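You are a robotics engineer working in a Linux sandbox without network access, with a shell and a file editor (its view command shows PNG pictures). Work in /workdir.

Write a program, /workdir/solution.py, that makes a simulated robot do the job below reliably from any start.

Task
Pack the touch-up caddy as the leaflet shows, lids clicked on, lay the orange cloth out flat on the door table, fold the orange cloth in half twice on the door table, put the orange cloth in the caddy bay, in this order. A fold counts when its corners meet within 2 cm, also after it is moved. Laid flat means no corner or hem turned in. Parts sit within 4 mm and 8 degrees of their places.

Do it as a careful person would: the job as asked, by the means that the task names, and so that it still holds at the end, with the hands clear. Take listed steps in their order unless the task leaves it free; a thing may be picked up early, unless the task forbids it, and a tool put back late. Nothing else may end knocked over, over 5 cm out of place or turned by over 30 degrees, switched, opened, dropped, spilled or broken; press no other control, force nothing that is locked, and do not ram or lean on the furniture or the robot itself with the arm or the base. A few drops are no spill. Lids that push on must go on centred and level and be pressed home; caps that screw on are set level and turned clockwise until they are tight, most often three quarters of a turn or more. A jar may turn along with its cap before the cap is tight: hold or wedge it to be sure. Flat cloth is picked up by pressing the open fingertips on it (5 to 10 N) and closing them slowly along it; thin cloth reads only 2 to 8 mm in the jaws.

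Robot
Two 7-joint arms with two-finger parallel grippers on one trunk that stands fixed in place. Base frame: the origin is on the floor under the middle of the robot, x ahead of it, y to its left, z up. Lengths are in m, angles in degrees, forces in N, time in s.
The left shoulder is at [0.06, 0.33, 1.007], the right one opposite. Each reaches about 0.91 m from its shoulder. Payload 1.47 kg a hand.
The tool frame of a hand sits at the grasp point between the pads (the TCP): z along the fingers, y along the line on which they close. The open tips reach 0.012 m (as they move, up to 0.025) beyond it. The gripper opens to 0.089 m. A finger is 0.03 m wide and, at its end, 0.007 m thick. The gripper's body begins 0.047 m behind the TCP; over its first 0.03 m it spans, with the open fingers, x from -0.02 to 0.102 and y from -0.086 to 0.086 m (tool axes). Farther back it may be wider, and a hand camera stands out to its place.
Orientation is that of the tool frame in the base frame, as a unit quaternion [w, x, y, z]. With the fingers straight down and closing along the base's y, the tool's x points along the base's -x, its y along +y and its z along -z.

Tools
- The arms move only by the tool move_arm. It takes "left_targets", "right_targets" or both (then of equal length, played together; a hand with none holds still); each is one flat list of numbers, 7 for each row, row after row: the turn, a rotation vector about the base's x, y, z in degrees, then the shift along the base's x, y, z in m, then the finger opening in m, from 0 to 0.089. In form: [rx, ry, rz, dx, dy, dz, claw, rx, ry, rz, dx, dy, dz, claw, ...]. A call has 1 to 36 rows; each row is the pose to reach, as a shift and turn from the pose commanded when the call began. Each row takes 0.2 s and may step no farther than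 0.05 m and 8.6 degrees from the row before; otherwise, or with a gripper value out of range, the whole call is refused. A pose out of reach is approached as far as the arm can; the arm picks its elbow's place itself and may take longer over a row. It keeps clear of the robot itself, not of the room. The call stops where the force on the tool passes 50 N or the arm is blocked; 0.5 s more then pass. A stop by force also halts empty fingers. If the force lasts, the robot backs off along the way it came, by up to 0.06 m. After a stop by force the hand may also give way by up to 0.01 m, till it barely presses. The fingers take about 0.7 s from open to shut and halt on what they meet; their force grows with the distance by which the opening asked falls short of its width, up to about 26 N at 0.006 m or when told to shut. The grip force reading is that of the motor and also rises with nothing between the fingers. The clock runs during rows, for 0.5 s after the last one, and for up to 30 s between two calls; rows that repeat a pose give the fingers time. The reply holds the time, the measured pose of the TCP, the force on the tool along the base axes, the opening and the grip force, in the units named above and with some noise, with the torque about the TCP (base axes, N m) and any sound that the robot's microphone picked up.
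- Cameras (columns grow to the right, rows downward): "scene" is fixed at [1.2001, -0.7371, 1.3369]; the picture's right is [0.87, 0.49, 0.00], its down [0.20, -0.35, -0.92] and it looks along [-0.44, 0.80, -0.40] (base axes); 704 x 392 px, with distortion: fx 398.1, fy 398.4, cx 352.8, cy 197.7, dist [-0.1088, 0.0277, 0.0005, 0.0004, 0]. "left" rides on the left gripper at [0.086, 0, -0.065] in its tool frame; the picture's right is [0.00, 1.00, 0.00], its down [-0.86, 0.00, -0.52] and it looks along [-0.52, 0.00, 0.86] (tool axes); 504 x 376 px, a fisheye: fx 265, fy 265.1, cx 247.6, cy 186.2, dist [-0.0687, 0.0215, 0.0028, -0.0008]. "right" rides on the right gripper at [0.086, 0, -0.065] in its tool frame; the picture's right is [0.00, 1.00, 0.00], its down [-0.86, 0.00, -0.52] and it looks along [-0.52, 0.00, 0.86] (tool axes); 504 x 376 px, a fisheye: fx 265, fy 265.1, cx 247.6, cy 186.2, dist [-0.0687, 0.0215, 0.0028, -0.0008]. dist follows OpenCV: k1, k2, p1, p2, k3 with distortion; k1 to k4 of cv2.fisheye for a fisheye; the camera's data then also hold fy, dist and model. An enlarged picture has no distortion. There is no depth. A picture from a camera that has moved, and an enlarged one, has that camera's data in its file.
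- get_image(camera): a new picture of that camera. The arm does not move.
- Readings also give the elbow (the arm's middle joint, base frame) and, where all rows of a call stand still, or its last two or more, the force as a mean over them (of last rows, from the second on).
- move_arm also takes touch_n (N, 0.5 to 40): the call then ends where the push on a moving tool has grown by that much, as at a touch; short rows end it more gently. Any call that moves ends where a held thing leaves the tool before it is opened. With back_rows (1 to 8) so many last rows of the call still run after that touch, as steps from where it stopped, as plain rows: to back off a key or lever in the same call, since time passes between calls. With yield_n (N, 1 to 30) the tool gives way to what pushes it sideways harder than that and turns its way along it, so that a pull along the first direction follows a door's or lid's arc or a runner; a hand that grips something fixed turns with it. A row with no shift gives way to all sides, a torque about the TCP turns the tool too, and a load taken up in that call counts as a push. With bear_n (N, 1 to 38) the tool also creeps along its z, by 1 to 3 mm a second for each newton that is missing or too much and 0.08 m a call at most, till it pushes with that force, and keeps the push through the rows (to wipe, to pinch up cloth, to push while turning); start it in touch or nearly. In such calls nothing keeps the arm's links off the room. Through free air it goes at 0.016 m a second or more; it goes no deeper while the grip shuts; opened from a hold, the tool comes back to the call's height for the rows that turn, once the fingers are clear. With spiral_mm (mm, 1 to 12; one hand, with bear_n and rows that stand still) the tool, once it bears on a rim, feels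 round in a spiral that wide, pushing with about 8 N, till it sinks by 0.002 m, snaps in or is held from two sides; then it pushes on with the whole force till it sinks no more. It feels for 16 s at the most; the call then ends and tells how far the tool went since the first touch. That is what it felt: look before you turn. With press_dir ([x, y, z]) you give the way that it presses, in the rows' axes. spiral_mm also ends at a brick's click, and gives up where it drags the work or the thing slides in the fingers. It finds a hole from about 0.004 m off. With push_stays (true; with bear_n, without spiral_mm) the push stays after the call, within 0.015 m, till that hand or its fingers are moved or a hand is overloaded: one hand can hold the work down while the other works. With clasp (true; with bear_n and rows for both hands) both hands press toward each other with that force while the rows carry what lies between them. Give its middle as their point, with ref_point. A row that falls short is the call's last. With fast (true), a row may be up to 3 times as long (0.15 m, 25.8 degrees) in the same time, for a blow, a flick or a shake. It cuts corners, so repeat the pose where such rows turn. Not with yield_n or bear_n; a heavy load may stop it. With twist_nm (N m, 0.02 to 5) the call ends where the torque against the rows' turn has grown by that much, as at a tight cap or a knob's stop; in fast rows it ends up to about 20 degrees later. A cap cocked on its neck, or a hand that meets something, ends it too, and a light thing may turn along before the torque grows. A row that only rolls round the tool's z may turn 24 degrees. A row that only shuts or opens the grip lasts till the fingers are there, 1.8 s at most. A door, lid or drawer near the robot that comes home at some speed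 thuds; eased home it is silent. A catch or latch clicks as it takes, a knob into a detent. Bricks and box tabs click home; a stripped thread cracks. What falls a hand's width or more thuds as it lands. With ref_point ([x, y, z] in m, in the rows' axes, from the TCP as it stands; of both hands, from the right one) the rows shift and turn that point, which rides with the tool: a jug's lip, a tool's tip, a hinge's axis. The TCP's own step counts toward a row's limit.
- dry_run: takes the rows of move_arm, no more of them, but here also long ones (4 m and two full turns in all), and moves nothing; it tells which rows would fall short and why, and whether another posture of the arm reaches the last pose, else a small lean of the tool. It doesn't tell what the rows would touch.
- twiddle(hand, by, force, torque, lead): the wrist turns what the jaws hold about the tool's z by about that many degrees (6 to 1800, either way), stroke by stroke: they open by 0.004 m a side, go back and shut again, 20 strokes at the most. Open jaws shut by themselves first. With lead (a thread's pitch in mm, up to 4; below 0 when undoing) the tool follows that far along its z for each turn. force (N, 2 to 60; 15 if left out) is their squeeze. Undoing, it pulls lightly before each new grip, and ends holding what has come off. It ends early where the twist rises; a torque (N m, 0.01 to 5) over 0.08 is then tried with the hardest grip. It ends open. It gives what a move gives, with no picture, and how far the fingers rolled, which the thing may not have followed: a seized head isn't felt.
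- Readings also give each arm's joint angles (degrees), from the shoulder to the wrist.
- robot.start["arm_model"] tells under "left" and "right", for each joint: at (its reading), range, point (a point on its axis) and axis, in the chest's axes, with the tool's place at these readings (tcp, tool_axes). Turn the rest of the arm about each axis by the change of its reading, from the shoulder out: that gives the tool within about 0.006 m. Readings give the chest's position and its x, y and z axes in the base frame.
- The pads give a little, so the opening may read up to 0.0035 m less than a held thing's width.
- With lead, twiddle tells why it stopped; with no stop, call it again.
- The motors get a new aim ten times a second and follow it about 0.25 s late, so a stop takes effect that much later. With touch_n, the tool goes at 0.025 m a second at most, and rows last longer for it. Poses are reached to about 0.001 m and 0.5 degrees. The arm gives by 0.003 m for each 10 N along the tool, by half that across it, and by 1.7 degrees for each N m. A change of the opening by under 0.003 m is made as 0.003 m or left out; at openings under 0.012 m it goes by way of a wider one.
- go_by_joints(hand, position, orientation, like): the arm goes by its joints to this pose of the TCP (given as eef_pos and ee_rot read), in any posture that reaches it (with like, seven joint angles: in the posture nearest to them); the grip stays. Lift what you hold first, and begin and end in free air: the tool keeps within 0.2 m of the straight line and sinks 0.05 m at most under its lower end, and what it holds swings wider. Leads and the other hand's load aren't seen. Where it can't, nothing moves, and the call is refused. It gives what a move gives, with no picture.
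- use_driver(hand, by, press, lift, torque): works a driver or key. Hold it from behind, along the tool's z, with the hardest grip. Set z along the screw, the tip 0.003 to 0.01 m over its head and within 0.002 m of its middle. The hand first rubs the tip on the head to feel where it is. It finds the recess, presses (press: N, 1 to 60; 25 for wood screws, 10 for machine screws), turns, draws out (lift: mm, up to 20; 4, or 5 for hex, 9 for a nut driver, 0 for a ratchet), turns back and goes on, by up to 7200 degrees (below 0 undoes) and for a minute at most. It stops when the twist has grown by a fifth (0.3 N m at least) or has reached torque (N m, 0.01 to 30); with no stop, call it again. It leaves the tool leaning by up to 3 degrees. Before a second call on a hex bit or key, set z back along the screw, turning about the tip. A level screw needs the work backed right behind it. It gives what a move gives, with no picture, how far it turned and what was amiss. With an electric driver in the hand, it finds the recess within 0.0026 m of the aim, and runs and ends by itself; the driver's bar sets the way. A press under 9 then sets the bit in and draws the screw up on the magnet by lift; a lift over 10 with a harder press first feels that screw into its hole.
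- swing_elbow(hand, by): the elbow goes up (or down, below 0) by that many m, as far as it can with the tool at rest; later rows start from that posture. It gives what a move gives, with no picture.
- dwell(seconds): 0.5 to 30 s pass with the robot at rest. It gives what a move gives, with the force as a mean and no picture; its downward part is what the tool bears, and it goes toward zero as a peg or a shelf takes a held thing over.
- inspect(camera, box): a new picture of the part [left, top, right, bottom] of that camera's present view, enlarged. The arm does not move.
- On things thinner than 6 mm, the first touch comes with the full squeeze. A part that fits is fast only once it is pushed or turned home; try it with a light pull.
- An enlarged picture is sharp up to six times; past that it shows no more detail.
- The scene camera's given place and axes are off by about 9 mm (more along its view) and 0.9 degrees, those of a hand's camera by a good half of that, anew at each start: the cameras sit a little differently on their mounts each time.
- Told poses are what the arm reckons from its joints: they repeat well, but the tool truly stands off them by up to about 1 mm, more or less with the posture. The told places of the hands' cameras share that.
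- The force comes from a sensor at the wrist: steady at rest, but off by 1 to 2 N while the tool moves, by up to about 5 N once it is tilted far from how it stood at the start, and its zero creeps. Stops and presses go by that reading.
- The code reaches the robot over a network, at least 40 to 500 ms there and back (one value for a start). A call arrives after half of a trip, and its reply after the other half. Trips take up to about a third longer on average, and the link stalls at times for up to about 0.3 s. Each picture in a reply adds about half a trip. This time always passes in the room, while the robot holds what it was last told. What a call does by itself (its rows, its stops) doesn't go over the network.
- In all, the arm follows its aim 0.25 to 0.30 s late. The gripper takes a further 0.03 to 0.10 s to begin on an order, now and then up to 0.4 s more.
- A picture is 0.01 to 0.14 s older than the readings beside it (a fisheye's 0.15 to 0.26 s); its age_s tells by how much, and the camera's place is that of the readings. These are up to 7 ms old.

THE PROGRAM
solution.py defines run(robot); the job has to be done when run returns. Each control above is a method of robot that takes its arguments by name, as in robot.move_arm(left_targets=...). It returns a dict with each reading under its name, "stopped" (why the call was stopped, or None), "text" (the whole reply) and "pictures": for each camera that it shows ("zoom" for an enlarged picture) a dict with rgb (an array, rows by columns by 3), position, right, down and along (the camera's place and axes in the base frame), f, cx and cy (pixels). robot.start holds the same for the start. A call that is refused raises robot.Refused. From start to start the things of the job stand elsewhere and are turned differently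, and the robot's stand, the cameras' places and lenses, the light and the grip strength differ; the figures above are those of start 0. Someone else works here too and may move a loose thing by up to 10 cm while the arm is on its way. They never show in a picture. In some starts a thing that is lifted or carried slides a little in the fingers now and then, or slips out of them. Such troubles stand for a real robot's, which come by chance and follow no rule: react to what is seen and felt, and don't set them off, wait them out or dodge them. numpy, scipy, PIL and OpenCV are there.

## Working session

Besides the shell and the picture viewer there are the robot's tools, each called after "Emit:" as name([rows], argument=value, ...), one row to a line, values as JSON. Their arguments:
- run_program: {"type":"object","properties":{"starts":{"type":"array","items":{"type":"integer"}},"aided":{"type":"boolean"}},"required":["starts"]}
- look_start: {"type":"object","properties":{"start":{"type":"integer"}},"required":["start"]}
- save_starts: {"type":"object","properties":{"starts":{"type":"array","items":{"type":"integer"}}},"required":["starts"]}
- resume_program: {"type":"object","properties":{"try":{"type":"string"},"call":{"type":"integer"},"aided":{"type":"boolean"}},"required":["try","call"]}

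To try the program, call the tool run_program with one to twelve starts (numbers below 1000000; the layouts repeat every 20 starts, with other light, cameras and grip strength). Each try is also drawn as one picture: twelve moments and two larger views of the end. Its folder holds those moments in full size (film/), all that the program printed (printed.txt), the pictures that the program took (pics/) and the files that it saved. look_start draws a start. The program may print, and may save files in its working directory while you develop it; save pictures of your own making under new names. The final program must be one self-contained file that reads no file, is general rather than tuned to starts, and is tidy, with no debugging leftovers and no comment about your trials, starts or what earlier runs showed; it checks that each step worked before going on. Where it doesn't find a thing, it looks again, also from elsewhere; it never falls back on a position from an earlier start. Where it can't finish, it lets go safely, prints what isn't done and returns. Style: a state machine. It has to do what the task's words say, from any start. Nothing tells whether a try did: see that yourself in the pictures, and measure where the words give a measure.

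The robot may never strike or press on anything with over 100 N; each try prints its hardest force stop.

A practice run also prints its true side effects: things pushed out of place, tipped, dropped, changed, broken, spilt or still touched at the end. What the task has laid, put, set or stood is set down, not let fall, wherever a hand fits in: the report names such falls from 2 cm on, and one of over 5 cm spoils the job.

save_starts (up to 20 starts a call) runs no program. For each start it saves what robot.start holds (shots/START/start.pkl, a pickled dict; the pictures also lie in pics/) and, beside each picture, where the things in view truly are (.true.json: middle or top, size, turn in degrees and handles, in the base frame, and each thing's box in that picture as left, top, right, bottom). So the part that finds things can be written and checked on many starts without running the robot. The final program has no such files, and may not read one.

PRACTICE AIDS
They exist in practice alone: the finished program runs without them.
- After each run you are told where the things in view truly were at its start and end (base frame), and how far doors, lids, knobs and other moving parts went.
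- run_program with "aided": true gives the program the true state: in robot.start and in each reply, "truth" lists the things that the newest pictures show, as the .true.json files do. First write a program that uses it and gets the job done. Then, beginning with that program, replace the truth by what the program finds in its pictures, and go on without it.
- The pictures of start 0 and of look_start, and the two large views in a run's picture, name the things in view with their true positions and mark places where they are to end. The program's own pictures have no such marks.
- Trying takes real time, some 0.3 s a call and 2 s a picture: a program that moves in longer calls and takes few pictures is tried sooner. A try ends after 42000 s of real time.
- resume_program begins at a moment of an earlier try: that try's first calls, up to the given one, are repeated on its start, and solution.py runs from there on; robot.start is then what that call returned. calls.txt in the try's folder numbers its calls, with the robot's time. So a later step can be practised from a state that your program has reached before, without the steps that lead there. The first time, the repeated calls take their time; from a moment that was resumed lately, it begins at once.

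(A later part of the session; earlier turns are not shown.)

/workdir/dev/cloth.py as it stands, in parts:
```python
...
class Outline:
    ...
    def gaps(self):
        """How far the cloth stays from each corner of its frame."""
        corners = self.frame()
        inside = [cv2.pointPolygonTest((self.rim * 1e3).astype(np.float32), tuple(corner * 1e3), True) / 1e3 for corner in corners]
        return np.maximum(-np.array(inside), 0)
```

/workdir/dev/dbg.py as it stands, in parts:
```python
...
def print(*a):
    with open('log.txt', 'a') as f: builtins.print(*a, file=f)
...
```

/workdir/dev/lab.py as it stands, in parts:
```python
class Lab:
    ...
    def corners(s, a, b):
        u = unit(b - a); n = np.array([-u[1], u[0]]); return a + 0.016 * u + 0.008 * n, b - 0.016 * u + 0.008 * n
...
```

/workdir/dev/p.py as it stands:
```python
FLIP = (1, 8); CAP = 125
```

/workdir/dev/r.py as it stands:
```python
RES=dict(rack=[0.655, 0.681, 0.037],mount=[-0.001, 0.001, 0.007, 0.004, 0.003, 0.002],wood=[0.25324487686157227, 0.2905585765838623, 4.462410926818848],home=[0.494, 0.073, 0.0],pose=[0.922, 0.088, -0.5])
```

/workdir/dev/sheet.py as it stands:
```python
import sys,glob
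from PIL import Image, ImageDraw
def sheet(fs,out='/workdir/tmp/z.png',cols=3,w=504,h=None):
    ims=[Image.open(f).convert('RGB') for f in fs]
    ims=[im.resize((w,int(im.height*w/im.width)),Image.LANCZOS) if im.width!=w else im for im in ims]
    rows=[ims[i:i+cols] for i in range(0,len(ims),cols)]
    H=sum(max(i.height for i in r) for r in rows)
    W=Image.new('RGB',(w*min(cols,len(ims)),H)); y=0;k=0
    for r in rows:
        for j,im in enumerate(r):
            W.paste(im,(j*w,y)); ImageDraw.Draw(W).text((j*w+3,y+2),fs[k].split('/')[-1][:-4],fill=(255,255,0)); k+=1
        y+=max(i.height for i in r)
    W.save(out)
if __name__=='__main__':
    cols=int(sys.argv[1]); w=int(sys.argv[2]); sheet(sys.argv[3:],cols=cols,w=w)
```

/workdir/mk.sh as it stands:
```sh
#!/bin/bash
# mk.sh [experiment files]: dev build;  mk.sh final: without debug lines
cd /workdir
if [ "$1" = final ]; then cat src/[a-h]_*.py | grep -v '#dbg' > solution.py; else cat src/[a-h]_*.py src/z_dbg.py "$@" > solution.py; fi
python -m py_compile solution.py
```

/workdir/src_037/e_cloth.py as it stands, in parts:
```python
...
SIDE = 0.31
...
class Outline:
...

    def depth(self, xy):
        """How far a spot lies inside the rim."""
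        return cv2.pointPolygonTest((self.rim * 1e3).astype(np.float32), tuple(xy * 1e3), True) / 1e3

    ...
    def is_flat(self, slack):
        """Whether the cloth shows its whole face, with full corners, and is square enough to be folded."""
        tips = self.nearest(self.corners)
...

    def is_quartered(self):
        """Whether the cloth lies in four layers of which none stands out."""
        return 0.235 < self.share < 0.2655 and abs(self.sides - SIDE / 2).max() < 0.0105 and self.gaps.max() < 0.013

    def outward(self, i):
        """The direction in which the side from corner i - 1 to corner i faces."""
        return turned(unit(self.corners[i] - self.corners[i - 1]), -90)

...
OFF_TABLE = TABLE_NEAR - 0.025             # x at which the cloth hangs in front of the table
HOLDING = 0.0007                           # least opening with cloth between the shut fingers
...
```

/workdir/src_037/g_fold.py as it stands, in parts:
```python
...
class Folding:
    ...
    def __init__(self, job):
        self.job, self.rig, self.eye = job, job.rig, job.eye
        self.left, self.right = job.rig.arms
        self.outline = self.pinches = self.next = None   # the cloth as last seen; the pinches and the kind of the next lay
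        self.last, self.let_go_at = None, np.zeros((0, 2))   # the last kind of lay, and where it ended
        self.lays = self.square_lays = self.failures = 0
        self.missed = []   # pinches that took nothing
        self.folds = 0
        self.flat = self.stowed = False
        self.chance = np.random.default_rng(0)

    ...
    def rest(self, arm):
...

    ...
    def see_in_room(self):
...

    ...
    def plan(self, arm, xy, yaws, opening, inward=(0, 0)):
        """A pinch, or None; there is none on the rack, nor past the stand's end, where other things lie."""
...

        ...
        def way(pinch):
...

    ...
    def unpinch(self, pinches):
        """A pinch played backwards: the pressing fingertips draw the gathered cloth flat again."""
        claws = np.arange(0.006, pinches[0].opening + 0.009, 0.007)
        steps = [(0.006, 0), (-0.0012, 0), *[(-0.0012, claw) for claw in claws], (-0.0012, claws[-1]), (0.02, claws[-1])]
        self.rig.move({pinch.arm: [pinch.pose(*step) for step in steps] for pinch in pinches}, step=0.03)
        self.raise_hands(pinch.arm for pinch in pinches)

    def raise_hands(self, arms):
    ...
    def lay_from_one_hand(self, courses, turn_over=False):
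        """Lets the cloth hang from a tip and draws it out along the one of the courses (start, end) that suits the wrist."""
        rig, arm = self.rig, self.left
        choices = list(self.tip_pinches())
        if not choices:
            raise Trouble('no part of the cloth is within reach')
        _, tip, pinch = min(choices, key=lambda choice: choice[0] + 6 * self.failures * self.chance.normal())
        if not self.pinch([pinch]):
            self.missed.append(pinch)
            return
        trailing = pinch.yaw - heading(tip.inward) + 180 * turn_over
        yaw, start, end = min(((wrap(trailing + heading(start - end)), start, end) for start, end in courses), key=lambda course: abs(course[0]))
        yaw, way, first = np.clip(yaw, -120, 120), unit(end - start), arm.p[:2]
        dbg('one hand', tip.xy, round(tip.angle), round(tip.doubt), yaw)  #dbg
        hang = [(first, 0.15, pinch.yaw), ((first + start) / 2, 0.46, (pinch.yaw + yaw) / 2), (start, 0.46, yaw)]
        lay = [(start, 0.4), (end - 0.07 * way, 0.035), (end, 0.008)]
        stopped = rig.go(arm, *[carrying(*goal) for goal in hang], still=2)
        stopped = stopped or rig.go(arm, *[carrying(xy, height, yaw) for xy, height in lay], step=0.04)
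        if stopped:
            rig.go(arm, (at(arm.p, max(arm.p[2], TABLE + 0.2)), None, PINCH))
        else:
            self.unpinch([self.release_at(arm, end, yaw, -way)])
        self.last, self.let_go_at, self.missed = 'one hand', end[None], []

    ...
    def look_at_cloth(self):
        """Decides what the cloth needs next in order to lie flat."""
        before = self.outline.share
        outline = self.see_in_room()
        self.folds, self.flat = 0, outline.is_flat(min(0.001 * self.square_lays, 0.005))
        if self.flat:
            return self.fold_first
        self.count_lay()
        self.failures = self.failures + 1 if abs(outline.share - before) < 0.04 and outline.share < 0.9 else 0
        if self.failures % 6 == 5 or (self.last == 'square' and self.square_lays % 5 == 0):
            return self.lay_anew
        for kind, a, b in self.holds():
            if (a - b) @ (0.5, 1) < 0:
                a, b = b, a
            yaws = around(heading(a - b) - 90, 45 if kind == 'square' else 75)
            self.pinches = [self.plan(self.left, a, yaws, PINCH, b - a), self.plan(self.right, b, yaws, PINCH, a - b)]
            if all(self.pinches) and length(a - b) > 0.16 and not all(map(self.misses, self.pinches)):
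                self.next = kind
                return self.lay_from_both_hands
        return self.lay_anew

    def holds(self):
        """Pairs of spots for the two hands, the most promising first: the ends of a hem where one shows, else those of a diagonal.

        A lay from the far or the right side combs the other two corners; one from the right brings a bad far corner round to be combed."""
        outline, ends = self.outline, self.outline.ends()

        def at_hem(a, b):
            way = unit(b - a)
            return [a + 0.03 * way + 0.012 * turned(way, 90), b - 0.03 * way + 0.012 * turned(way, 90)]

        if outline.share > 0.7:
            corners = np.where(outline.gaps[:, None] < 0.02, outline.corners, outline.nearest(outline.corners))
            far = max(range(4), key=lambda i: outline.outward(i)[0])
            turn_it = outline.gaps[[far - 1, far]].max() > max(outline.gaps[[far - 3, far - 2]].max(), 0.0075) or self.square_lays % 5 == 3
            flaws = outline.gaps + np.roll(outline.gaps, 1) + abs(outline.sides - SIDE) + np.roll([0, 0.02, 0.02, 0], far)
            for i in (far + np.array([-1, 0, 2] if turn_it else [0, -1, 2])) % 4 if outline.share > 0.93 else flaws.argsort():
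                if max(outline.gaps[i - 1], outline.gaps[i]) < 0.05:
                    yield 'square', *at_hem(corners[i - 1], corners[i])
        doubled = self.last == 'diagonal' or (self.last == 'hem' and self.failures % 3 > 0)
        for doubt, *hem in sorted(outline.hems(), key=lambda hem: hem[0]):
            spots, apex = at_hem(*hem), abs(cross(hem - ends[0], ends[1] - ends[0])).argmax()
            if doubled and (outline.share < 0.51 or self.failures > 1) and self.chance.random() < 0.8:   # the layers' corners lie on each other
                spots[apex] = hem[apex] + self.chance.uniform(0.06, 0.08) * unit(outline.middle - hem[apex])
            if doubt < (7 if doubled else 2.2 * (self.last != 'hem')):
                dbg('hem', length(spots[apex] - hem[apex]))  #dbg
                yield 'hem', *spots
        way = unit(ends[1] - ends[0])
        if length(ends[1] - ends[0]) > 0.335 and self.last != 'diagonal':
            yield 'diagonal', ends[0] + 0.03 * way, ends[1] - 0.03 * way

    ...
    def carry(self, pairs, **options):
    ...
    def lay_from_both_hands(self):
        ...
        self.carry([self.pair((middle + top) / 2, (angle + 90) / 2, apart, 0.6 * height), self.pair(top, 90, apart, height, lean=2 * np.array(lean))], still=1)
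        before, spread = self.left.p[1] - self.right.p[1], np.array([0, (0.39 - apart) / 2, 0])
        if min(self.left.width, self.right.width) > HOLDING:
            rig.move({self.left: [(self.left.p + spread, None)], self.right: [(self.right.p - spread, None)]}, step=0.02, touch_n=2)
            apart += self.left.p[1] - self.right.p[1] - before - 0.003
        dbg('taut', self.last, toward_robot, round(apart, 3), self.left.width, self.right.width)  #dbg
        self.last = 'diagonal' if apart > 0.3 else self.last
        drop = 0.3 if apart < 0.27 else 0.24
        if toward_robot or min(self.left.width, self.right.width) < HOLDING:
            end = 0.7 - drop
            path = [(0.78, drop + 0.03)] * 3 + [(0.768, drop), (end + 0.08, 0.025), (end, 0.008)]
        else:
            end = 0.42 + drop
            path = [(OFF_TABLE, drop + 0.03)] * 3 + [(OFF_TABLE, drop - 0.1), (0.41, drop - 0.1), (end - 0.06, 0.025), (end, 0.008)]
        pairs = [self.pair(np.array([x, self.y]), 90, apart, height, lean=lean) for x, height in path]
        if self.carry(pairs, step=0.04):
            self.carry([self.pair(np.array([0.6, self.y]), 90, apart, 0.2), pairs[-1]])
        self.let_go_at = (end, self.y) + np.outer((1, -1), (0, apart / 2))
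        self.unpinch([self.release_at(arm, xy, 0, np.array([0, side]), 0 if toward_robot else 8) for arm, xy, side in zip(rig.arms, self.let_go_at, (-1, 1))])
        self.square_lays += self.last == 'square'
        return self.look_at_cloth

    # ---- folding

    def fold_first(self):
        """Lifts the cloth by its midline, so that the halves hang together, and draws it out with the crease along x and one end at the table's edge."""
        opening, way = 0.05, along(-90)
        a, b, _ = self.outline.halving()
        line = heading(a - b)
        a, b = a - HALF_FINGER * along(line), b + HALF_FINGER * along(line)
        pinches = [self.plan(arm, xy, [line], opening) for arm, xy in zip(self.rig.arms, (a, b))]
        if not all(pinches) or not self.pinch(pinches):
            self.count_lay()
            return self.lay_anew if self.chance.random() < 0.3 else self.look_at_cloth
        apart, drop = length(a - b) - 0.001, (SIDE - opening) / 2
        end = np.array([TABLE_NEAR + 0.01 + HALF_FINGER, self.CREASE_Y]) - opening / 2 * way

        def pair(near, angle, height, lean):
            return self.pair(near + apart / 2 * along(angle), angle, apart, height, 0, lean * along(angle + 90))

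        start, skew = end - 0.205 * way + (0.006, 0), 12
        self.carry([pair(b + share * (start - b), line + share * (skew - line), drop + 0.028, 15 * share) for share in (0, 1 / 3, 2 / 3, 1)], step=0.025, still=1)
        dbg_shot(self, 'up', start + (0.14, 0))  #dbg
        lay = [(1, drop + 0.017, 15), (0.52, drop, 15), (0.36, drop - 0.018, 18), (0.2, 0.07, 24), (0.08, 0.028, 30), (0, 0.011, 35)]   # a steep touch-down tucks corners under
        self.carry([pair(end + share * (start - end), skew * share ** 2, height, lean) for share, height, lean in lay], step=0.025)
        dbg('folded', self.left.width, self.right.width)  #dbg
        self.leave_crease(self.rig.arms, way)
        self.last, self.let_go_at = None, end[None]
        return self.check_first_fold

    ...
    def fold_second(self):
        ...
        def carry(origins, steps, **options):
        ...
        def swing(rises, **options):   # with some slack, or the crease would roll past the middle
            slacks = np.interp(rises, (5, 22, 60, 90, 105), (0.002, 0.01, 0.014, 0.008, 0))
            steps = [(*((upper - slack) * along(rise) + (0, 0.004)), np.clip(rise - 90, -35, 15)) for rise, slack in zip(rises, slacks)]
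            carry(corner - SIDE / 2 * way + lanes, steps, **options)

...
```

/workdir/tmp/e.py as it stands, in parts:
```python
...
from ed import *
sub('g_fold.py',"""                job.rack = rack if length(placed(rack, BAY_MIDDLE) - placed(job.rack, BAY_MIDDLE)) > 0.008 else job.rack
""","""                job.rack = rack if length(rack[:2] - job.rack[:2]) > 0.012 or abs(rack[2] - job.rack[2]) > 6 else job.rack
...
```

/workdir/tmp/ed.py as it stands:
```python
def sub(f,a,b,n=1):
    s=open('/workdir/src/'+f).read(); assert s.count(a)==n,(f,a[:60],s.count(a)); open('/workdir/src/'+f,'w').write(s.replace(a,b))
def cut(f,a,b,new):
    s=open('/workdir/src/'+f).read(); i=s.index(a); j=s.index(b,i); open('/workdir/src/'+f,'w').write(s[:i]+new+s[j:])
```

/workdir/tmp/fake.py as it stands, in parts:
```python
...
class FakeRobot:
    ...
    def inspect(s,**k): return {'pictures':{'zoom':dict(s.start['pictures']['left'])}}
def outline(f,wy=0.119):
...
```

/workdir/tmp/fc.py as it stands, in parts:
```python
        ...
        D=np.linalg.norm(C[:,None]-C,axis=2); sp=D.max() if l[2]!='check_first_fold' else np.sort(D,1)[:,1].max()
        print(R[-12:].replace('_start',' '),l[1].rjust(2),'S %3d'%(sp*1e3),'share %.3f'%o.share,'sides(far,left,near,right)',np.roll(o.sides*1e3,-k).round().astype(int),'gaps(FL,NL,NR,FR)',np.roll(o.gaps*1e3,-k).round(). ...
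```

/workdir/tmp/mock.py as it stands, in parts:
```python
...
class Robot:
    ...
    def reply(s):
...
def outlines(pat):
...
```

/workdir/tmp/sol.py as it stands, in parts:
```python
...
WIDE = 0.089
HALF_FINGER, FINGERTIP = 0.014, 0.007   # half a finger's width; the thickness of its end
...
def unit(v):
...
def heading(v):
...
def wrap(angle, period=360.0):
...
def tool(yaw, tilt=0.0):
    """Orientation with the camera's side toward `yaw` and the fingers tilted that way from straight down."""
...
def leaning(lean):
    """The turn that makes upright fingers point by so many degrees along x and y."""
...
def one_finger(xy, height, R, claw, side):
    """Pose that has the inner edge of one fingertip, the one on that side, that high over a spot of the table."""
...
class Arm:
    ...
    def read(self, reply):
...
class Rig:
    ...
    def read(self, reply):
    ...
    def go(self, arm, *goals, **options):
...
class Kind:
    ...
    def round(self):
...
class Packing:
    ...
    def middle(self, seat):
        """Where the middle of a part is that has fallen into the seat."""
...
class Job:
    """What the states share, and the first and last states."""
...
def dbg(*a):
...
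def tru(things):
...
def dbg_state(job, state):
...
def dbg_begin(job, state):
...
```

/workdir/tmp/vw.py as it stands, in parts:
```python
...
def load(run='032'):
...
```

```bash
cd /workdir/tmp; python fc.py check_second_fold 034 035 036 037 2>&1 | cut -c1-150 | sed 's/(far,left,near,right)//; s/(FL,NL,NR,FR)//'| tail -32; echo;  python fc.py check_bay 034 036 037 2>&1 | cut -c1-150 | sed 's/(far,left,near,right)//; s/(FL,NL,NR,FR)//' | tail -24; grep -n "def \|^class " ../src/b_vis.py
```

```text
034 200 12 S  28 share 0.277 sides [157 171 157 167] gaps [6 3 1 4] box [172 159]
034 200 27 S  33 share 0.278 sides [154 168 160 168] gaps [7 3 2 2] box [171 162]
034 202 22 S  35 share 0.283 sides [157 174 160 168] gaps [6 3 3 3] box [174 162]
034 204 21 S  30 share 0.279 sides [156 168 161 169] gaps [5 2 2 5] box [170 162]
034 206 15 S  29 share 0.278 sides [157 169 160 169] gaps [ 6  2  3 10] box [170 162]
034 206 40 S  40 share 0.283 sides [155 176 159 169] gaps [7 2 2 4] box [179 166]
034 209 28 S  32 share 0.281 sides [154 173 162 167] gaps [5 5 2 2] box [172 161]
034 210 16 S  27 share 0.271 sides [161 168 161 159] gaps [13  6  2 10] box [171 168]
034 212 15 S 166 share 0.280 sides [154 177 160 165] gaps [6 4 2 7] box [175 161]
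034 213 18 S  34 share 0.278 sides [157 171 158 165] gaps [4 3 2 5] box [174 165]
034 215 15 S  29 share 0.277 sides [158 168 158 167] gaps [3 2 2 6] box [177 167]
034 216 17 S  31 share 0.281 sides [157 172 161 167] gaps [2 5 4 3] box [173 164]
034 216 33 S  33 share 0.281 sides [158 171 158 167] gaps [5 2 3 3] box [174 163]
035 200  7 S  32 share 0.278 sides [156 169 158 169] gaps [4 2 3 5] box [173 161]
036 200  9 S   5 share 0.262 sides [158 160 157 155] gaps [2 4 1 2] box [162 159]
037 300 17 S  14 share 0.261 sides [157 157 157 160] gaps [2 3 3 3] box [160 159]
037 302 21 S  12 share 0.264 sides [157 159 158 160] gaps [3 3 3 2] box [161 160]
037 303 13 S   7 share 0.264 sides [158 160 158 158] gaps [4 2 2 4] box [161 161]
037 305 19 S  10 share 0.261 sides [155 158 159 156] gaps [3 3 1 4] box [159 162]
037 307 28 S  15 share 0.263 sides [158 158 158 159] gaps [3 3 2 4] box [160 161]
037 314 19 S  18 share 0.264 sides [160 160 156 157] gaps [6 2 1 2] box [177 176]
037 318 12 S  11 share 0.264 sides [157 161 158 158] gaps [2 2 2 2] box [179 178]

034 200 33 S  41 share 0.270 sides [167 157 167 148] gaps [4 2 1 3] box [157 171]
034 204 27 S 161 share 0.293 sides [183 226 201 194] gaps [44 80 16 12] box [193 227]
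034 206 21 S  38 share 0.265 sides [171 150 156 164] gaps [ 2  1  4 19] box [161 173]
034 210 22 S  30 share 0.276 sides [168 155 173 161] gaps [ 6  1 14 13] box [162 175]
034 213 24 S  40 share 0.286 sides [179 155 173 161] gaps [ 5  2 12  9] box [165 183]
034 215 21 S  41 share 0.280 sides [176 154 169 158] gaps [3 2 2 7] box [158 176]
034 216 39 S  70 share 0.265 sides [166 147 171 152] gaps [4 3 3 2] box [153 173]
037 300 23 S  20 share 0.262 sides [157 156 157 161] gaps [3 1 2 8] box [162 159]
037 302 27 S  15 share 0.261 sides [160 155 157 159] gaps [3 1 2 4] box [158 160]
037 303 19 S  11 share 0.261 sides [160 154 156 158] gaps [2 1 1 6] box [162 160]
037 305 25 S   9 share 0.262 sides [159 158 156 158] gaps [4 2 3 3] box [161 161]
037 307 34 S  15 share 0.262 sides [159 157 156 159] gaps [4 1 2 4] box [161 160]
037 314 25 S  20 share 0.263 sides [160 156 154 161] gaps [3 1 1 6] box [161 162]
037 318 18 S  12 share 0.265 sides [161 153 157 163] gaps [2 1 2 6] box [165 165]
5:class View:
8:    def __init__(self, picture, mount):
15:    def pixels(self, points):
19:    def points(self, pixels, z):
23:    def colours(self, points):
28:class Map:
31:    def __init__(self, view, centre, half, z=TABLE, cell=0.001):
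38:    def xy(self, cells):
41:    def cells(self, xy):
45:def tints(rgb):
51:class Eye:
54:    def __init__(self, rig):
57:    def pose(self, position, yaw=0.0, tilt=31.0):
61:    def look(self, centre, half, z=TABLE):
83:def circle(centre, radius, count):
88:def rectangle(centre, half):
103:def spot_rack(view, centre, half, z=RACK_TOP):
122:def find_edges(view, rims, pose, z, reach):
133:def fit_rims(pictures, mount, rims, pose, z, reaches, free_mount=False):
137:    def views(guess):
140:    def misses(guess):
```

```bash
cd /workdir; cat > tmp/e1.py <<'EOF'
from ed import *
sub('g_fold.py',"""        self.missed = []   # pinches that took nothing
""","""        self.combed = self.brushed = False   # what the corners that trailed in the last lay have been through
        self.missed = []   # pinches that took nothing
""")
sub('g_fold.py',"steps = [(0.006, 0), (-0.0012, 0), *[","steps = [(0.007, 0), (0.003, 0), (0.0005, 0), (-0.0012, 0), *[")
sub('g_fold.py',"self.last, self.let_go_at, self.missed = 'one hand', end[None], []","self.last, self.let_go_at, self.missed, self.combed = 'one hand', end[None], [], False")
sub('g_fold.py',"""outline.is_flat(min(0.001 * self.square_lays, 0.005))
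        if self.flat:
            return self.fold_first
""","""outline.is_flat(min(0.001 * self.square_lays, 0.004))
        if self.flat:
            return self.fold_first
        if self.combed and not self.brushed and outline.share > 0.95 and outline.near_gaps().max() > 0.009:
            return self.brush_corners
""")
sub('g_fold.py',"self.square_lays % 5 == 0):","self.square_lays % 8 == 0):")
sub('g_fold.py',"""            turn_it = outline.gaps[[far - 1, far]].max() > max(outline.gaps[[far - 3, far - 2]].max(), 0.0075) or self.square_lays % 5 == 3
            flaws = outline.gaps + np.roll(outline.gaps, 1) + abs(outline.sides - SIDE) + np.roll([0, 0.02, 0.02, 0], far)
""","""            far_gap, near_gap = outline.gaps[[far - 1, far]].max(), outline.near_gaps().max()
            turn_it = far_gap > max(near_gap, 0.0075) or (self.combed and (near_gap > 0.009 or self.square_lays % 2))
            flaws = outline.gaps + np.roll(outline.gaps, 1) + abs(outline.sides - SIDE) + np.roll([0.2 * self.combed, 0.02, 0.04, 0], far)
""")
sub('g_fold.py',"""        if toward_robot or min(self.left.width, self.right.width) < HOLDING:
            end = 0.7 - drop
            path = [(0.78, drop + 0.03)] * 3 + [(0.768, drop), (end + 0.08, 0.025), (end, 0.008)]
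        else:
            end = 0.42 + drop
            path = [(OFF_TABLE, drop + 0.03)] * 3 + [(OFF_TABLE, drop - 0.1), (0.41, drop - 0.1), (end - 0.06, 0.025), (end, 0.008)]
""","""        self.combed, self.brushed = not toward_robot and min(self.left.width, self.right.width) > HOLDING, False
        if self.combed:
            end = 0.42 + drop
            path = [(OFF_TABLE, drop + 0.03)] * 3 + [(OFF_TABLE, drop - 0.1), (0.41, drop - 0.1), (end - 0.06, 0.025), (end, 0.008)]
        else:
            end = 0.7 - drop
            path = [(0.78, drop + 0.03)] * 3 + [(0.768, drop), (end + 0.08, 0.025), (end, 0.008)]
""")
sub('g_fold.py',"""    # ---- folding
""","""    def brush_corners(self):
        \"\"\"At each near corner that is turned up, one fingertip pins the cloth while the other one, just clear of it, sweeps outward.\"\"\"
        outline, self.brushed = self.outline, True
        for corner, gap in zip(outline.corners, outline.near_gaps()):
            arm, inward = self.left if corner[1] > outline.middle[1] else self.right, unit(outline.middle - corner)
            pin, yaw = corner + (2 * gap + 0.04) * inward, wrap(heading(inward) + 90, 180)

            def pose(height, claw):
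                return one_finger(pin, height, leaning(-np.degrees(0.004 / (claw + FINGERTIP)) * inward) @ tool(yaw), claw, inward)

            if gap > 0.009 and self.plan(arm, pin - 0.04 * inward, [yaw], WIDE):
                dbg('brush', arm.side, corner, gap)  #dbg
                sweep = [pose(-0.003, claw) for claw in np.linspace(0.014, WIDE, 15)]
                if not self.rig.go(arm, pose(0.12, 0.014), pose(0.03, 0.014)):
                    self.rig.go(arm, *[pose(height, 0.014) for height in (0.014, 0.006, 0.001, -0.003)], *sweep, pose(-0.003, WIDE), pose(0.02, WIDE))
                self.raise_hands([arm])
                self.rig.go(arm, self.rest(arm))
        return self.look_at_cloth

    # ---- folding
""")
sub('g_fold.py',"self.last, self.let_go_at = None, end[None]","self.last, self.let_go_at, self.combed = None, end[None], False")
sub('g_fold.py',"carry(corner - SIDE / 2 * way + lanes, steps, **options)","carry(corner - (SIDE / 2 + 0.003) * way + 0.005 * across + lanes, steps, **options)")
sub('e_cloth.py',"self.share < 0.2655","self.share < 0.269")
sub('e_cloth.py',"""    def depth(self, xy):""","""    def near_gaps(self):
        return self.gaps * (self.corners[:, 0] < self.middle[0])

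    def depth(self, xy):""")
EOF
cd tmp; python e1.py; cd ..; python dev/res.py 030 30
cat > dev/x17.py <<'EOF'
import traceback, time
def run(robot):
    t0 = time.time(); job = Job(robot); dbg_begin(job, None); F = job.folding
    job.rack, job.eye.mount, job.wood, job.standing.home, job.standing.pose = (np.array(RES[k]) for k in ('rack', 'mount', 'wood', 'home', 'pose'))
    F.see_in_room(); F.last, F.combed = 'hem', True; state = F.brush_corners; F.follow_caddy = lambda: None
    while state and state.__name__ not in STOP:
        dbg_state(job, state)
        if state.__name__ == 'stow': job.rack = np.array([0.68, F.y + 0.16, 0.0])
        state = state()
    dbg('END', state and state.__name__, round((time.time() - t0) / 60))
EOF
echo "STOP = ('lay_from_both_hands', 'lay_anew', 'fold_first')" > dev/p.py; ./mk.sh dev/r.py dev/x17.py dev/p.py
```

```text
RES=dict(rack=[0.655, 0.681, -0.033],mount=[0.002, 0.005, -0.009, -0.01, -0.0, 0.002],wood=[0.2687983512878418, 0.34418249130249023, 4.444774627685547],home=[0.488, 0.073, -1.5],pose=[0.92, 0.09, -0.5])
```

Emit:
resume_program(try="030_start30", call=75, aided=true)

```text
start 30: the program ran to its end; ended at 184 s after 12 calls; force stops 0; side effects: none; picture: runs/038_start30/film.png
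truly, at the start (base frame, m): white touch-up jar middle [0.47, 0.748, 0.906], turned 90.0 degrees; white wax stick middle [0.59, 0.68, 0.892], turned 90.0 degrees; sage touch-up jar middle [0.47, 0.612, 0.906], turned 90.0 degrees; sage wax stick middle [0.614, 0.751, 0.892], turned 78.0 degrees; walnut touch-up jar middle [0.47, 0.68, 0.906], turned 90.0 degrees; walnut wax stick middle [0.59, 0.612, 0.892], turned 90.0 degrees; stain marker middle [0.5, 0.646, 0.921], turned 90.0 degrees; jar lid middle [0.53, 0.612, 0.891], turned 90.0 degrees; jar lid middle [0.53, 0.68, 0.891], turned 90.0 degrees; jar lid middle [0.53, 0.748, 0.891], turned 90.0 degrees; orange cloth middle [0.749, 0.396, 0.901], its own corners [[0.771, 0.347, 0.881], [0.839, 0.421, 0.883], [0.783, 0.464, 0.916], [0.658, 0.288, 0.881]], 28% lying open; door table top [0.7, 0.5, 0.88], turned 90.0 degrees; caddy bay top [0.531, 0.68, 0.885], turned 90.0 degrees; leaflet middle [0.485, 0.072, 1.013], turned 89.0 degrees; touch-up caddy middle [0.57, 0.68, 0.892], turned 90.0 degrees; teal t-shirt middle [0.556, -0.252, 0.918], its own corners (two of the hem, then the upper outer ends) [[0.637, -0.264, 0.882], [0.548, -0.279, 0.881], [0.537, -0.152, 0.881], [0.61, -0.328, 0.882]], the middle of its top edge [0.468, -0.192, 0.882], 16% lying open
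truly, at the end (base frame, m): white touch-up jar middle [0.47, 0.748, 0.906], turned 90.0 degrees; white wax stick middle [0.59, 0.68, 0.892], turned 90.0 degrees; sage touch-up jar middle [0.47, 0.612, 0.906], turned 90.0 degrees; sage wax stick middle [0.614, 0.751, 0.892], turned 78.0 degrees; walnut touch-up jar middle [0.47, 0.68, 0.906], turned 90.0 degrees; walnut wax stick middle [0.59, 0.612, 0.892], turned 90.0 degrees; stain marker middle [0.5, 0.646, 0.921], turned 90.0 degrees; jar lid middle [0.53, 0.612, 0.891], turned 90.0 degrees; jar lid middle [0.53, 0.68, 0.891], turned 90.0 degrees; jar lid middle [0.53, 0.748, 0.891], turned 90.0 degrees; orange cloth middle [0.579, 0.115, 0.881], its own corners [[0.435, -0.048, 0.89], [0.741, -0.031, 0.881], [0.733, 0.276, 0.881], [0.425, 0.26, 0.9]], 98% lying open; door table top [0.7, 0.5, 0.88], turned 90.0 degrees; caddy bay top [0.531, 0.68, 0.885], turned 90.0 degrees; teal t-shirt middle [0.556, -0.252, 0.918], its own corners (two of the hem, then the upper outer ends) [[0.637, -0.264, 0.882], [0.548, -0.279, 0.881], [0.537, -0.152, 0.881], [0.61, -0.328, 0.882]], the middle of its top edge [0.468, -0.192, 0.882], 16% lying open
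```

```bash
cd /workdir; cut -c1-200 runs/038_start30/log.txt; cut -c1-120 runs/038_start30/joints.txt; python - <<'EOF'
import pickle,numpy as np
h=open('/workdir/runs/038_start30/outlines.pkl','rb')
for _ in range(2): print(((pickle.load(h)['C']-(0,0,.88))*1e3).round().astype(int).tolist())
EOF
python dev/sheet.py 2 700 runs/038_start30/see0[01].png
```

```text
SEE 0  None t 169.0 share 1.003 sides [317. 315. 307. 306.] gaps [27.  4.  4.  3.] 0.98 d [307. 440. 290. 308. 402. 288.] z [ 9.  1.  1. 16.]
> brush_corners 169.0
brush left [0.416 0.268] 0.026683139125437592
> look_at_cloth 180.7
SEE 1 look_at_cloth hem t 183.3 share 1.011 sides [317. 316. 307. 305.] gaps [8. 4. 3. 2.] 0.98 d [307. 440. 308. 307. 430. 309.] z [10.  1.  1. 20.]
END lay_from_both_hands 1
169.0  ('l', array([0.471, 0.109, 1.264]), [22, -13, 10, 90, -12, 81, 33]) ('r', array([ 0.421, -0.292,  1.17 ]), [29, -
172.2 brush_corners ('l', array([0.484, 0.206, 0.936]), [13, 4, 6, 116, -5, 70, 68]) 
177.1 brush_corners ('l', array([0.452, 0.234, 0.912]), [11, -7, 4, 134, -1, 55, 62]) 
178.5 brush_corners ('l', array([0.452, 0.234, 1.011]), [10, -12, 4, 122, 0, 72, 61]) 
180.7 brush_corners ('l', array([0.42 , 0.408, 1.169]), [17, -46, -20, 130, -15, 64, 2]) 
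183.3 look_at_cloth ('l', array([0.471, 0.107, 1.265]), [21, -12, 12, 89, -12, 81, 33]) ('r', array([ 0.42 , -0.292,  1.
[[436, -48, 9], [742, -32, 1], [734, 276, 1], [448, 242, 16]]
[[435, -48, 10], [741, -31, 1], [733, 276, 1], [425, 260, 20]]
```

View /workdir/tmp/z.png

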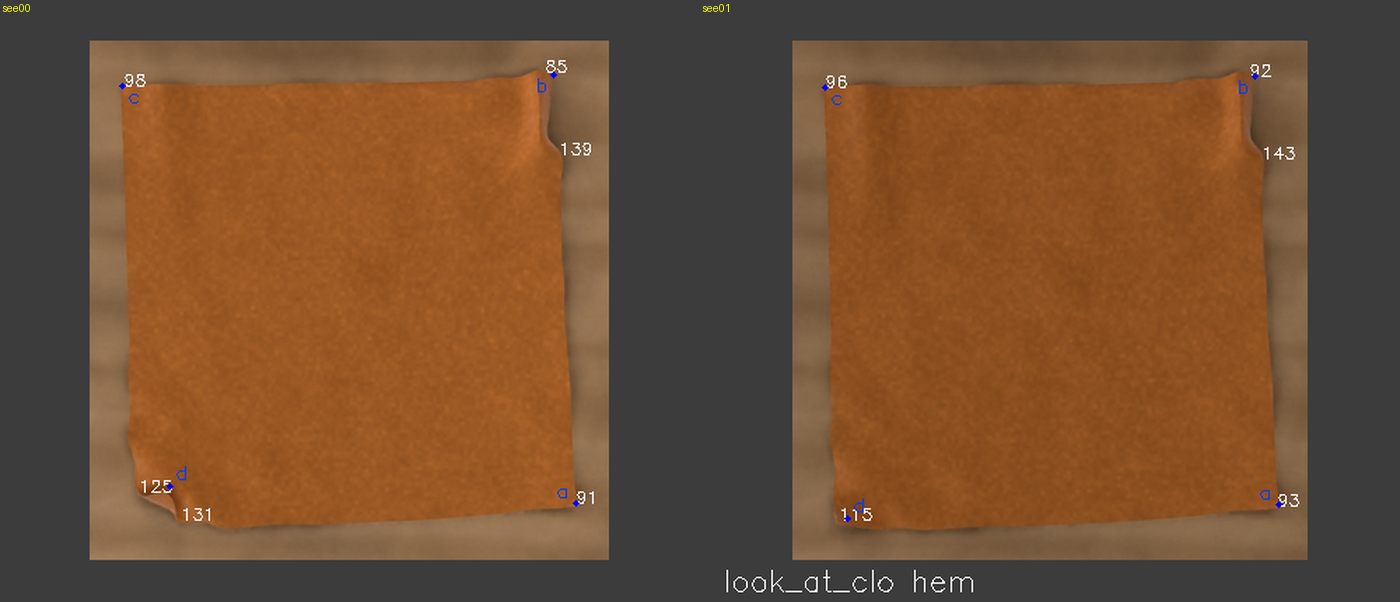

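```bash
cd /workdir; cat > dev/x18.py <<'EOF'
import traceback, time
def run(robot):
    t0 = time.time(); job = Job(robot); dbg_begin(job, None); F = job.folding; rig = job.rig; arm = rig.left
    job.rack, job.eye.mount, job.wood, job.standing.home, job.standing.pose = (np.array(RES[k]) for k in ('rack', 'mount', 'wood', 'home', 'pose'))
    o = F.see_in_room(); F.last, F.combed = 'hem', True; corner = o.corners[o.near_gaps().argmax()]; inward = unit(o.middle - corner); yaw = wrap(heading(inward) + 90, 180)
    F.brush_corners()
    def report(tag):
        r = robot.inspect(camera='left', box=[0, 0, 503, 375]); dbg(tag, rig.reply['time_s'], tru(r['truth']).get('orange cloth', {}).get('own_corners'))
    def pose(d, h): return one_finger(corner + d * inward, h, tool(yaw), 0.0, inward)
    F.see_in_room()
    for wait in (0, 8):
        rig.go(arm, pose(0.05, 0.1), pose(0.05, 0.02)); rig.go(arm, pose(0.05, 0.006), pose(0.018, 0.005), pose(0.018, -0.003), step=0.006, still=1); dbg('force', arm.force)
        if wait: rig.read(robot.dwell(seconds=wait))
        rig.go(arm, pose(0.018, 0.02), pose(0.018, 0.1)); F.see_in_room()
    dbg('END', round((time.time() - t0) / 60))
EOF
./mk.sh dev/r.py dev/x18.py dev/p.py
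```

```text
(no output)
```

Emit:
resume_program(try="030_start30", call=75, aided=true)

```text
start 30: the program ran to its end; ended at 213 s after 25 calls; force stops 0; side effects: none; picture: runs/039_start30/film.png
truly, at the start (base frame, m): white touch-up jar middle [0.47, 0.748, 0.906], turned 90.0 degrees; white wax stick middle [0.59, 0.68, 0.892], turned 90.0 degrees; sage touch-up jar middle [0.47, 0.612, 0.906], turned 90.0 degrees; sage wax stick middle [0.614, 0.751, 0.892], turned 78.0 degrees; walnut touch-up jar middle [0.47, 0.68, 0.906], turned 90.0 degrees; walnut wax stick middle [0.59, 0.612, 0.892], turned 90.0 degrees; stain marker middle [0.5, 0.646, 0.921], turned 90.0 degrees; jar lid middle [0.53, 0.612, 0.891], turned 90.0 degrees; jar lid middle [0.53, 0.68, 0.891], turned 90.0 degrees; jar lid middle [0.53, 0.748, 0.891], turned 90.0 degrees; orange cloth middle [0.749, 0.396, 0.901], its own corners [[0.771, 0.347, 0.881], [0.839, 0.421, 0.883], [0.783, 0.464, 0.916], [0.658, 0.288, 0.881]], 28% lying open; door table top [0.7, 0.5, 0.88], turned 90.0 degrees; caddy bay top [0.531, 0.68, 0.885], turned 90.0 degrees; leaflet middle [0.485, 0.072, 1.013], turned 89.0 degrees; touch-up caddy middle [0.57, 0.68, 0.892], turned 90.0 degrees; teal t-shirt middle [0.556, -0.252, 0.918], its own corners (two of the hem, then the upper outer ends) [[0.637, -0.264, 0.882], [0.548, -0.279, 0.881], [0.537, -0.152, 0.881], [0.61, -0.328, 0.882]], the middle of its top edge [0.468, -0.192, 0.882], 16% lying open
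truly, at the end (base frame, m): white touch-up jar middle [0.47, 0.748, 0.906], turned 90.0 degrees; white wax stick middle [0.59, 0.68, 0.892], turned 90.0 degrees; sage touch-up jar middle [0.47, 0.612, 0.906], turned 90.0 degrees; sage wax stick middle [0.614, 0.751, 0.892], turned 78.0 degrees; walnut touch-up jar middle [0.47, 0.68, 0.906], turned 90.0 degrees; walnut wax stick middle [0.59, 0.612, 0.892], turned 90.0 degrees; stain marker middle [0.5, 0.646, 0.921], turned 90.0 degrees; jar lid middle [0.53, 0.612, 0.891], turned 90.0 degrees; jar lid middle [0.53, 0.68, 0.891], turned 90.0 degrees; jar lid middle [0.53, 0.748, 0.891], turned 90.0 degrees; orange cloth middle [0.58, 0.115, 0.881], its own corners [[0.436, -0.048, 0.89], [0.742, -0.032, 0.881], [0.733, 0.276, 0.881], [0.425, 0.26, 0.899]], 98% lying open; door table top [0.7, 0.5, 0.88], turned 90.0 degrees; caddy bay top [0.531, 0.68, 0.885], turned 90.0 degrees; teal t-shirt middle [0.556, -0.252, 0.918], its own corners (two of the hem, then the upper outer ends) [[0.637, -0.264, 0.882], [0.548, -0.279, 0.881], [0.537, -0.152, 0.881], [0.61, -0.328, 0.882]], the middle of its top edge [0.468, -0.192, 0.882], 16% lying open
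```

```bash
cd /workdir; cut -c1-200 runs/039_start30/log.txt
```

```text
SEE 0  None t 169.0 share 1.004 sides [317. 315. 307. 306.] gaps [27.  4.  4.  2.] 0.98 d [307. 440. 290. 308. 402. 288.] z [ 9.  1.  1. 16.]
brush left [0.416 0.268] 0.026833443482216997
SEE 1  hem t 183.2 share 1.010 sides [316. 314. 308. 307.] gaps [7. 4. 3. 4.] 0.98 d [307. 440. 307. 308. 430. 308.] z [10.  1.  1. 19.]
force [-1.  -0.6  7.2]
SEE 2  hem t 192.8 share 1.010 sides [316. 315. 308. 307.] gaps [7. 5. 3. 4.] 0.98 d [307. 440. 308. 308. 431. 309.] z [10.  1.  1. 19.]
force [-1.2 -0.6  5.4]
SEE 3  hem t 212.7 share 1.011 sides [316. 315. 308. 307.] gaps [7. 4. 3. 3.] 0.98 d [307. 440. 308. 308. 431. 309.] z [10.  1.  1. 19.]
END 4
```

```bash
cd /workdir; cat > tmp/e2.py <<'EOF'
from ed import *
cut('g_fold.py','    def brush_corners(self):','    # ---- folding','''    def brush_corners(self):
        """At each near corner that is turned up, one fingertip pins the cloth while the other one, just clear of it, sweeps outward.

        The corner would still curl up, so a pinch then bends its crease the other way."""
        outline, self.brushed = self.outline, True
        for corner, gap in zip(outline.corners, outline.near_gaps()):
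            arm, inward = self.left if corner[1] > outline.middle[1] else self.right, unit(outline.middle - corner)
            yaw, opening = wrap(heading(inward) + 90, 180), np.clip(2 * gap - 0.014, 0.03, 0.06)

            def poses(pin, steps):
                return [one_finger(corner + pin * inward, height, leaning(-np.degrees(clear / (claw + FINGERTIP)) * inward) @ tool(yaw), claw, inward) for height, claw, clear in steps]

            def press(claw, clear):
                return [(height, claw, clear) for height in (0.025, 0.014, 0.006, 0.001, -0.003)]

            if gap > 0.009 and self.plan(arm, corner + 2 * gap * inward, [yaw], WIDE):
                dbg('brush', arm.side, corner, gap)  #dbg
                sweep = [*press(0.014, 0.004), *[(-0.003, claw, 0.004) for claw in np.linspace(0.014, WIDE, 15)], (-0.003, WIDE, 0.004), (0.025, WIDE, 0.004)]
                closing = [(-0.003, claw, 0) for claw in np.linspace(opening, 0.004, 8)]
                bend = [*press(opening, 0), *closing, *closing[::-1], closing[0], (0.025, opening, 0)]
                if not self.rig.go(arm, *poses(2 * gap + 0.04, [(0.12, 0.014, 0.004), (0.035, 0.014, 0.004)])):
                    self.rig.go(arm, *poses(2 * gap + 0.04, sweep), *poses(0.011 + opening, bend))
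                self.raise_hands([arm])
                self.rig.go(arm, self.rest(arm))
        return self.look_at_cloth

''')
EOF
cd tmp; python e2.py; cd ..; ./mk.sh dev/r.py dev/x17.py dev/p.py; grep -A26 'def brush_corners' solution.py | tail -6
```

```text
                    self.rig.go(arm, *poses(2 * gap + 0.04, sweep), *poses(0.011 + opening, bend))
                self.raise_hands([arm])
                self.rig.go(arm, self.rest(arm))
        return self.look_at_cloth

    # ---- folding
```

Emit:
resume_program(try="030_start30", call=75, aided=true)

```text
start 30: the program ran to its end; ended at 189 s after 13 calls; force stops 0; side effects: none; picture: runs/040_start30/film.png
truly, at the start (base frame, m): white touch-up jar middle [0.47, 0.748, 0.906], turned 90.0 degrees; white wax stick middle [0.59, 0.68, 0.892], turned 90.0 degrees; sage touch-up jar middle [0.47, 0.612, 0.906], turned 90.0 degrees; sage wax stick middle [0.614, 0.751, 0.892], turned 78.0 degrees; walnut touch-up jar middle [0.47, 0.68, 0.906], turned 90.0 degrees; walnut wax stick middle [0.59, 0.612, 0.892], turned 90.0 degrees; stain marker middle [0.5, 0.646, 0.921], turned 90.0 degrees; jar lid middle [0.53, 0.612, 0.891], turned 90.0 degrees; jar lid middle [0.53, 0.68, 0.891], turned 90.0 degrees; jar lid middle [0.53, 0.748, 0.891], turned 90.0 degrees; orange cloth middle [0.749, 0.396, 0.901], its own corners [[0.771, 0.347, 0.881], [0.839, 0.421, 0.883], [0.783, 0.464, 0.916], [0.658, 0.288, 0.881]], 28% lying open; door table top [0.7, 0.5, 0.88], turned 90.0 degrees; caddy bay top [0.531, 0.68, 0.885], turned 90.0 degrees; leaflet middle [0.485, 0.072, 1.013], turned 89.0 degrees; touch-up caddy middle [0.57, 0.68, 0.892], turned 90.0 degrees; teal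 t-shirt middle [0.556, -0.252, 0.918], its own corners (two of the hem, then the upper outer ends) [[0.637, -0.264, 0.882], [0.548, -0.279, 0.881], [0.537, -0.152, 0.881], [0.61, -0.328, 0.882]], the middle of its top edge [0.468, -0.192, 0.882], 16% lying open
truly, at the end (base frame, m): white touch-up jar middle [0.47, 0.748, 0.906], turned 90.0 degrees; white wax stick middle [0.59, 0.68, 0.892], turned 90.0 degrees; sage touch-up jar middle [0.47, 0.612, 0.906], turned 90.0 degrees; sage wax stick middle [0.614, 0.751, 0.892], turned 78.0 degrees; walnut touch-up jar middle [0.47, 0.68, 0.906], turned 90.0 degrees; walnut wax stick middle [0.59, 0.612, 0.892], turned 90.0 degrees; stain marker middle [0.5, 0.646, 0.921], turned 90.0 degrees; jar lid middle [0.53, 0.612, 0.891], turned 90.0 degrees; jar lid middle [0.53, 0.68, 0.891], turned 90.0 degrees; jar lid middle [0.53, 0.748, 0.891], turned 90.0 degrees; orange cloth middle [0.578, 0.116, 0.881], its own corners [[0.435, -0.047, 0.89], [0.741, -0.03, 0.881], [0.73, 0.278, 0.881], [0.43, 0.252, 0.884]], 97% lying open; door table top [0.7, 0.5, 0.88], turned 90.0 degrees; caddy bay top [0.531, 0.68, 0.885], turned 90.0 degrees; teal t-shirt middle [0.556, -0.252, 0.918], its own corners (two of the hem, then the upper outer ends) [[0.637, -0.264, 0.882], [0.548, -0.279, 0.881], [0.537, -0.152, 0.881], [0.61, -0.328, 0.882]], the middle of its top edge [0.468, -0.192, 0.882], 16% lying open
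```

```bash
cd /workdir; cut -c1-200 runs/040_start30/log.txt
```

```text
SEE 0  None t 169.2 share 1.004 sides [317. 315. 307. 306.] gaps [27.  4.  4.  3.] 0.98 d [307. 440. 290. 308. 402. 288.] z [ 9.  1.  1. 16.]
> brush_corners 169.2
brush left [0.416 0.268] 0.026879929987288265
  !move 182.8 {'left': array([-2., -0., -5.])} []
> look_at_cloth 186.0
SEE 1 look_at_cloth hem t 188.6 share 1.004 sides [318. 317. 307. 306.] gaps [26.  3.  3.  3.] 0.97 d [307. 439. 299. 308. 420. 301.] z [10.  1.  1.  4.]
END lay_from_both_hands 2
```

```bash
cd /workdir; python - <<'EOF'
from PIL import Image
import glob
fs=sorted(glob.glob('runs/040_start30/pics/*zoom*.png'))
print(fs[-4:])
im=Image.open('runs/040_start30/see01.png').crop((60,290,220,410)).resize((800,600),Image.LANCZOS); im.save('tmp/z.png')
EOF
```

```text
['runs/040_start30/pics/102_zoom.png', 'runs/040_start30/pics/103_zoom.png', 'runs/040_start30/pics/111_zoom.png', 'runs/040_start30/pics/112_zoom.png']
```

View /workdir/tmp/z.png

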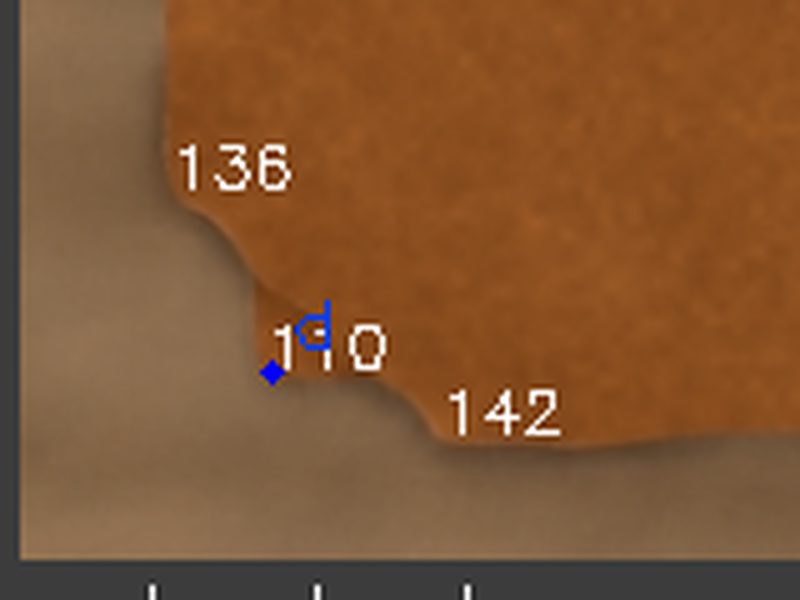

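```bash
cd /workdir; sed -i 's/np.linspace(opening, 0.004, 8)\]/np.linspace(opening, opening \/ 2, 5)]/; s/poses(0.011 + opening, bend)/poses(0.013 + opening, bend)/' src/g_fold.py; ./mk.sh dev/r.py dev/x17.py dev/p.py; grep -n 'closing = \[(-0.003,' solution.py
```

```text
1856:                closing = [(-0.003, claw, 0) for claw in np.linspace(opening, opening / 2, 5)]
```

Emit:
resume_program(try="030_start30", call=75, aided=true)

```text
start 30: the program ran to its end; ended at 188 s after 13 calls; force stops 0; side effects: none; picture: runs/041_start30/film.png
truly, at the start (base frame, m): white touch-up jar middle [0.47, 0.748, 0.906], turned 90.0 degrees; white wax stick middle [0.59, 0.68, 0.892], turned 90.0 degrees; sage touch-up jar middle [0.47, 0.612, 0.906], turned 90.0 degrees; sage wax stick middle [0.614, 0.751, 0.892], turned 78.0 degrees; walnut touch-up jar middle [0.47, 0.68, 0.906], turned 90.0 degrees; walnut wax stick middle [0.59, 0.612, 0.892], turned 90.0 degrees; stain marker middle [0.5, 0.646, 0.921], turned 90.0 degrees; jar lid middle [0.53, 0.612, 0.891], turned 90.0 degrees; jar lid middle [0.53, 0.68, 0.891], turned 90.0 degrees; jar lid middle [0.53, 0.748, 0.891], turned 90.0 degrees; orange cloth middle [0.749, 0.396, 0.901], its own corners [[0.771, 0.347, 0.881], [0.839, 0.421, 0.883], [0.783, 0.464, 0.916], [0.658, 0.288, 0.881]], 28% lying open; door table top [0.7, 0.5, 0.88], turned 90.0 degrees; caddy bay top [0.531, 0.68, 0.885], turned 90.0 degrees; leaflet middle [0.485, 0.072, 1.013], turned 89.0 degrees; touch-up caddy middle [0.57, 0.68, 0.892], turned 90.0 degrees; teal t-shirt middle [0.556, -0.252, 0.918], its own corners (two of the hem, then the upper outer ends) [[0.637, -0.264, 0.882], [0.548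, -0.279, 0.881], [0.537, -0.152, 0.881], [0.61, -0.328, 0.882]], the middle of its top edge [0.468, -0.192, 0.882], 16% lying open
truly, at the end (base frame, m): white touch-up jar middle [0.47, 0.748, 0.906], turned 90.0 degrees; white wax stick middle [0.59, 0.68, 0.892], turned 90.0 degrees; sage touch-up jar middle [0.47, 0.612, 0.906], turned 90.0 degrees; sage wax stick middle [0.614, 0.751, 0.892], turned 78.0 degrees; walnut touch-up jar middle [0.47, 0.68, 0.906], turned 90.0 degrees; walnut wax stick middle [0.59, 0.612, 0.892], turned 90.0 degrees; stain marker middle [0.5, 0.646, 0.921], turned 90.0 degrees; jar lid middle [0.53, 0.612, 0.891], turned 90.0 degrees; jar lid middle [0.53, 0.68, 0.891], turned 90.0 degrees; jar lid middle [0.53, 0.748, 0.891], turned 90.0 degrees; orange cloth middle [0.578, 0.116, 0.881], its own corners [[0.435, -0.048, 0.89], [0.741, -0.031, 0.881], [0.731, 0.278, 0.881], [0.422, 0.262, 0.889]], 98% lying open; door table top [0.7, 0.5, 0.88], turned 90.0 degrees; caddy bay top [0.531, 0.68, 0.885], turned 90.0 degrees; teal t-shirt middle [0.556, -0.252, 0.918], its own corners (two of the hem, then the upper outer ends) [[0.637, -0.264, 0.882], [0.548, -0.279, 0.881], [0.537, -0.152, 0.881], [0.61, -0.328, 0.882]], the middle of its top edge [0.468, -0.192, 0.882], 16% lying open
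```

```bash
cd /workdir; cut -c1-200 runs/041_start30/log.txt
```

```text
SEE 0  None t 169.2 share 1.004 sides [317. 315. 307. 306.] gaps [27.  4.  3.  3.] 0.98 d [307. 440. 290. 308. 402. 288.] z [ 9.  1.  1. 16.]
> brush_corners 169.2
brush left [0.416 0.268] 0.026863443652084103
  !move 180.3 {'left': array([ 3., -2.,  5.])} []
  !move 182.1 {'left': array([-3.,  2., -6.])} []
> look_at_cloth 185.3
SEE 1 look_at_cloth hem t 187.9 share 1.013 sides [317. 317. 308. 306.] gaps [15.  4.  3.  4.] 0.98 d [307. 440. 310. 309. 433. 310.] z [10.  1.  1.  9.]
END lay_from_both_hands 2
```

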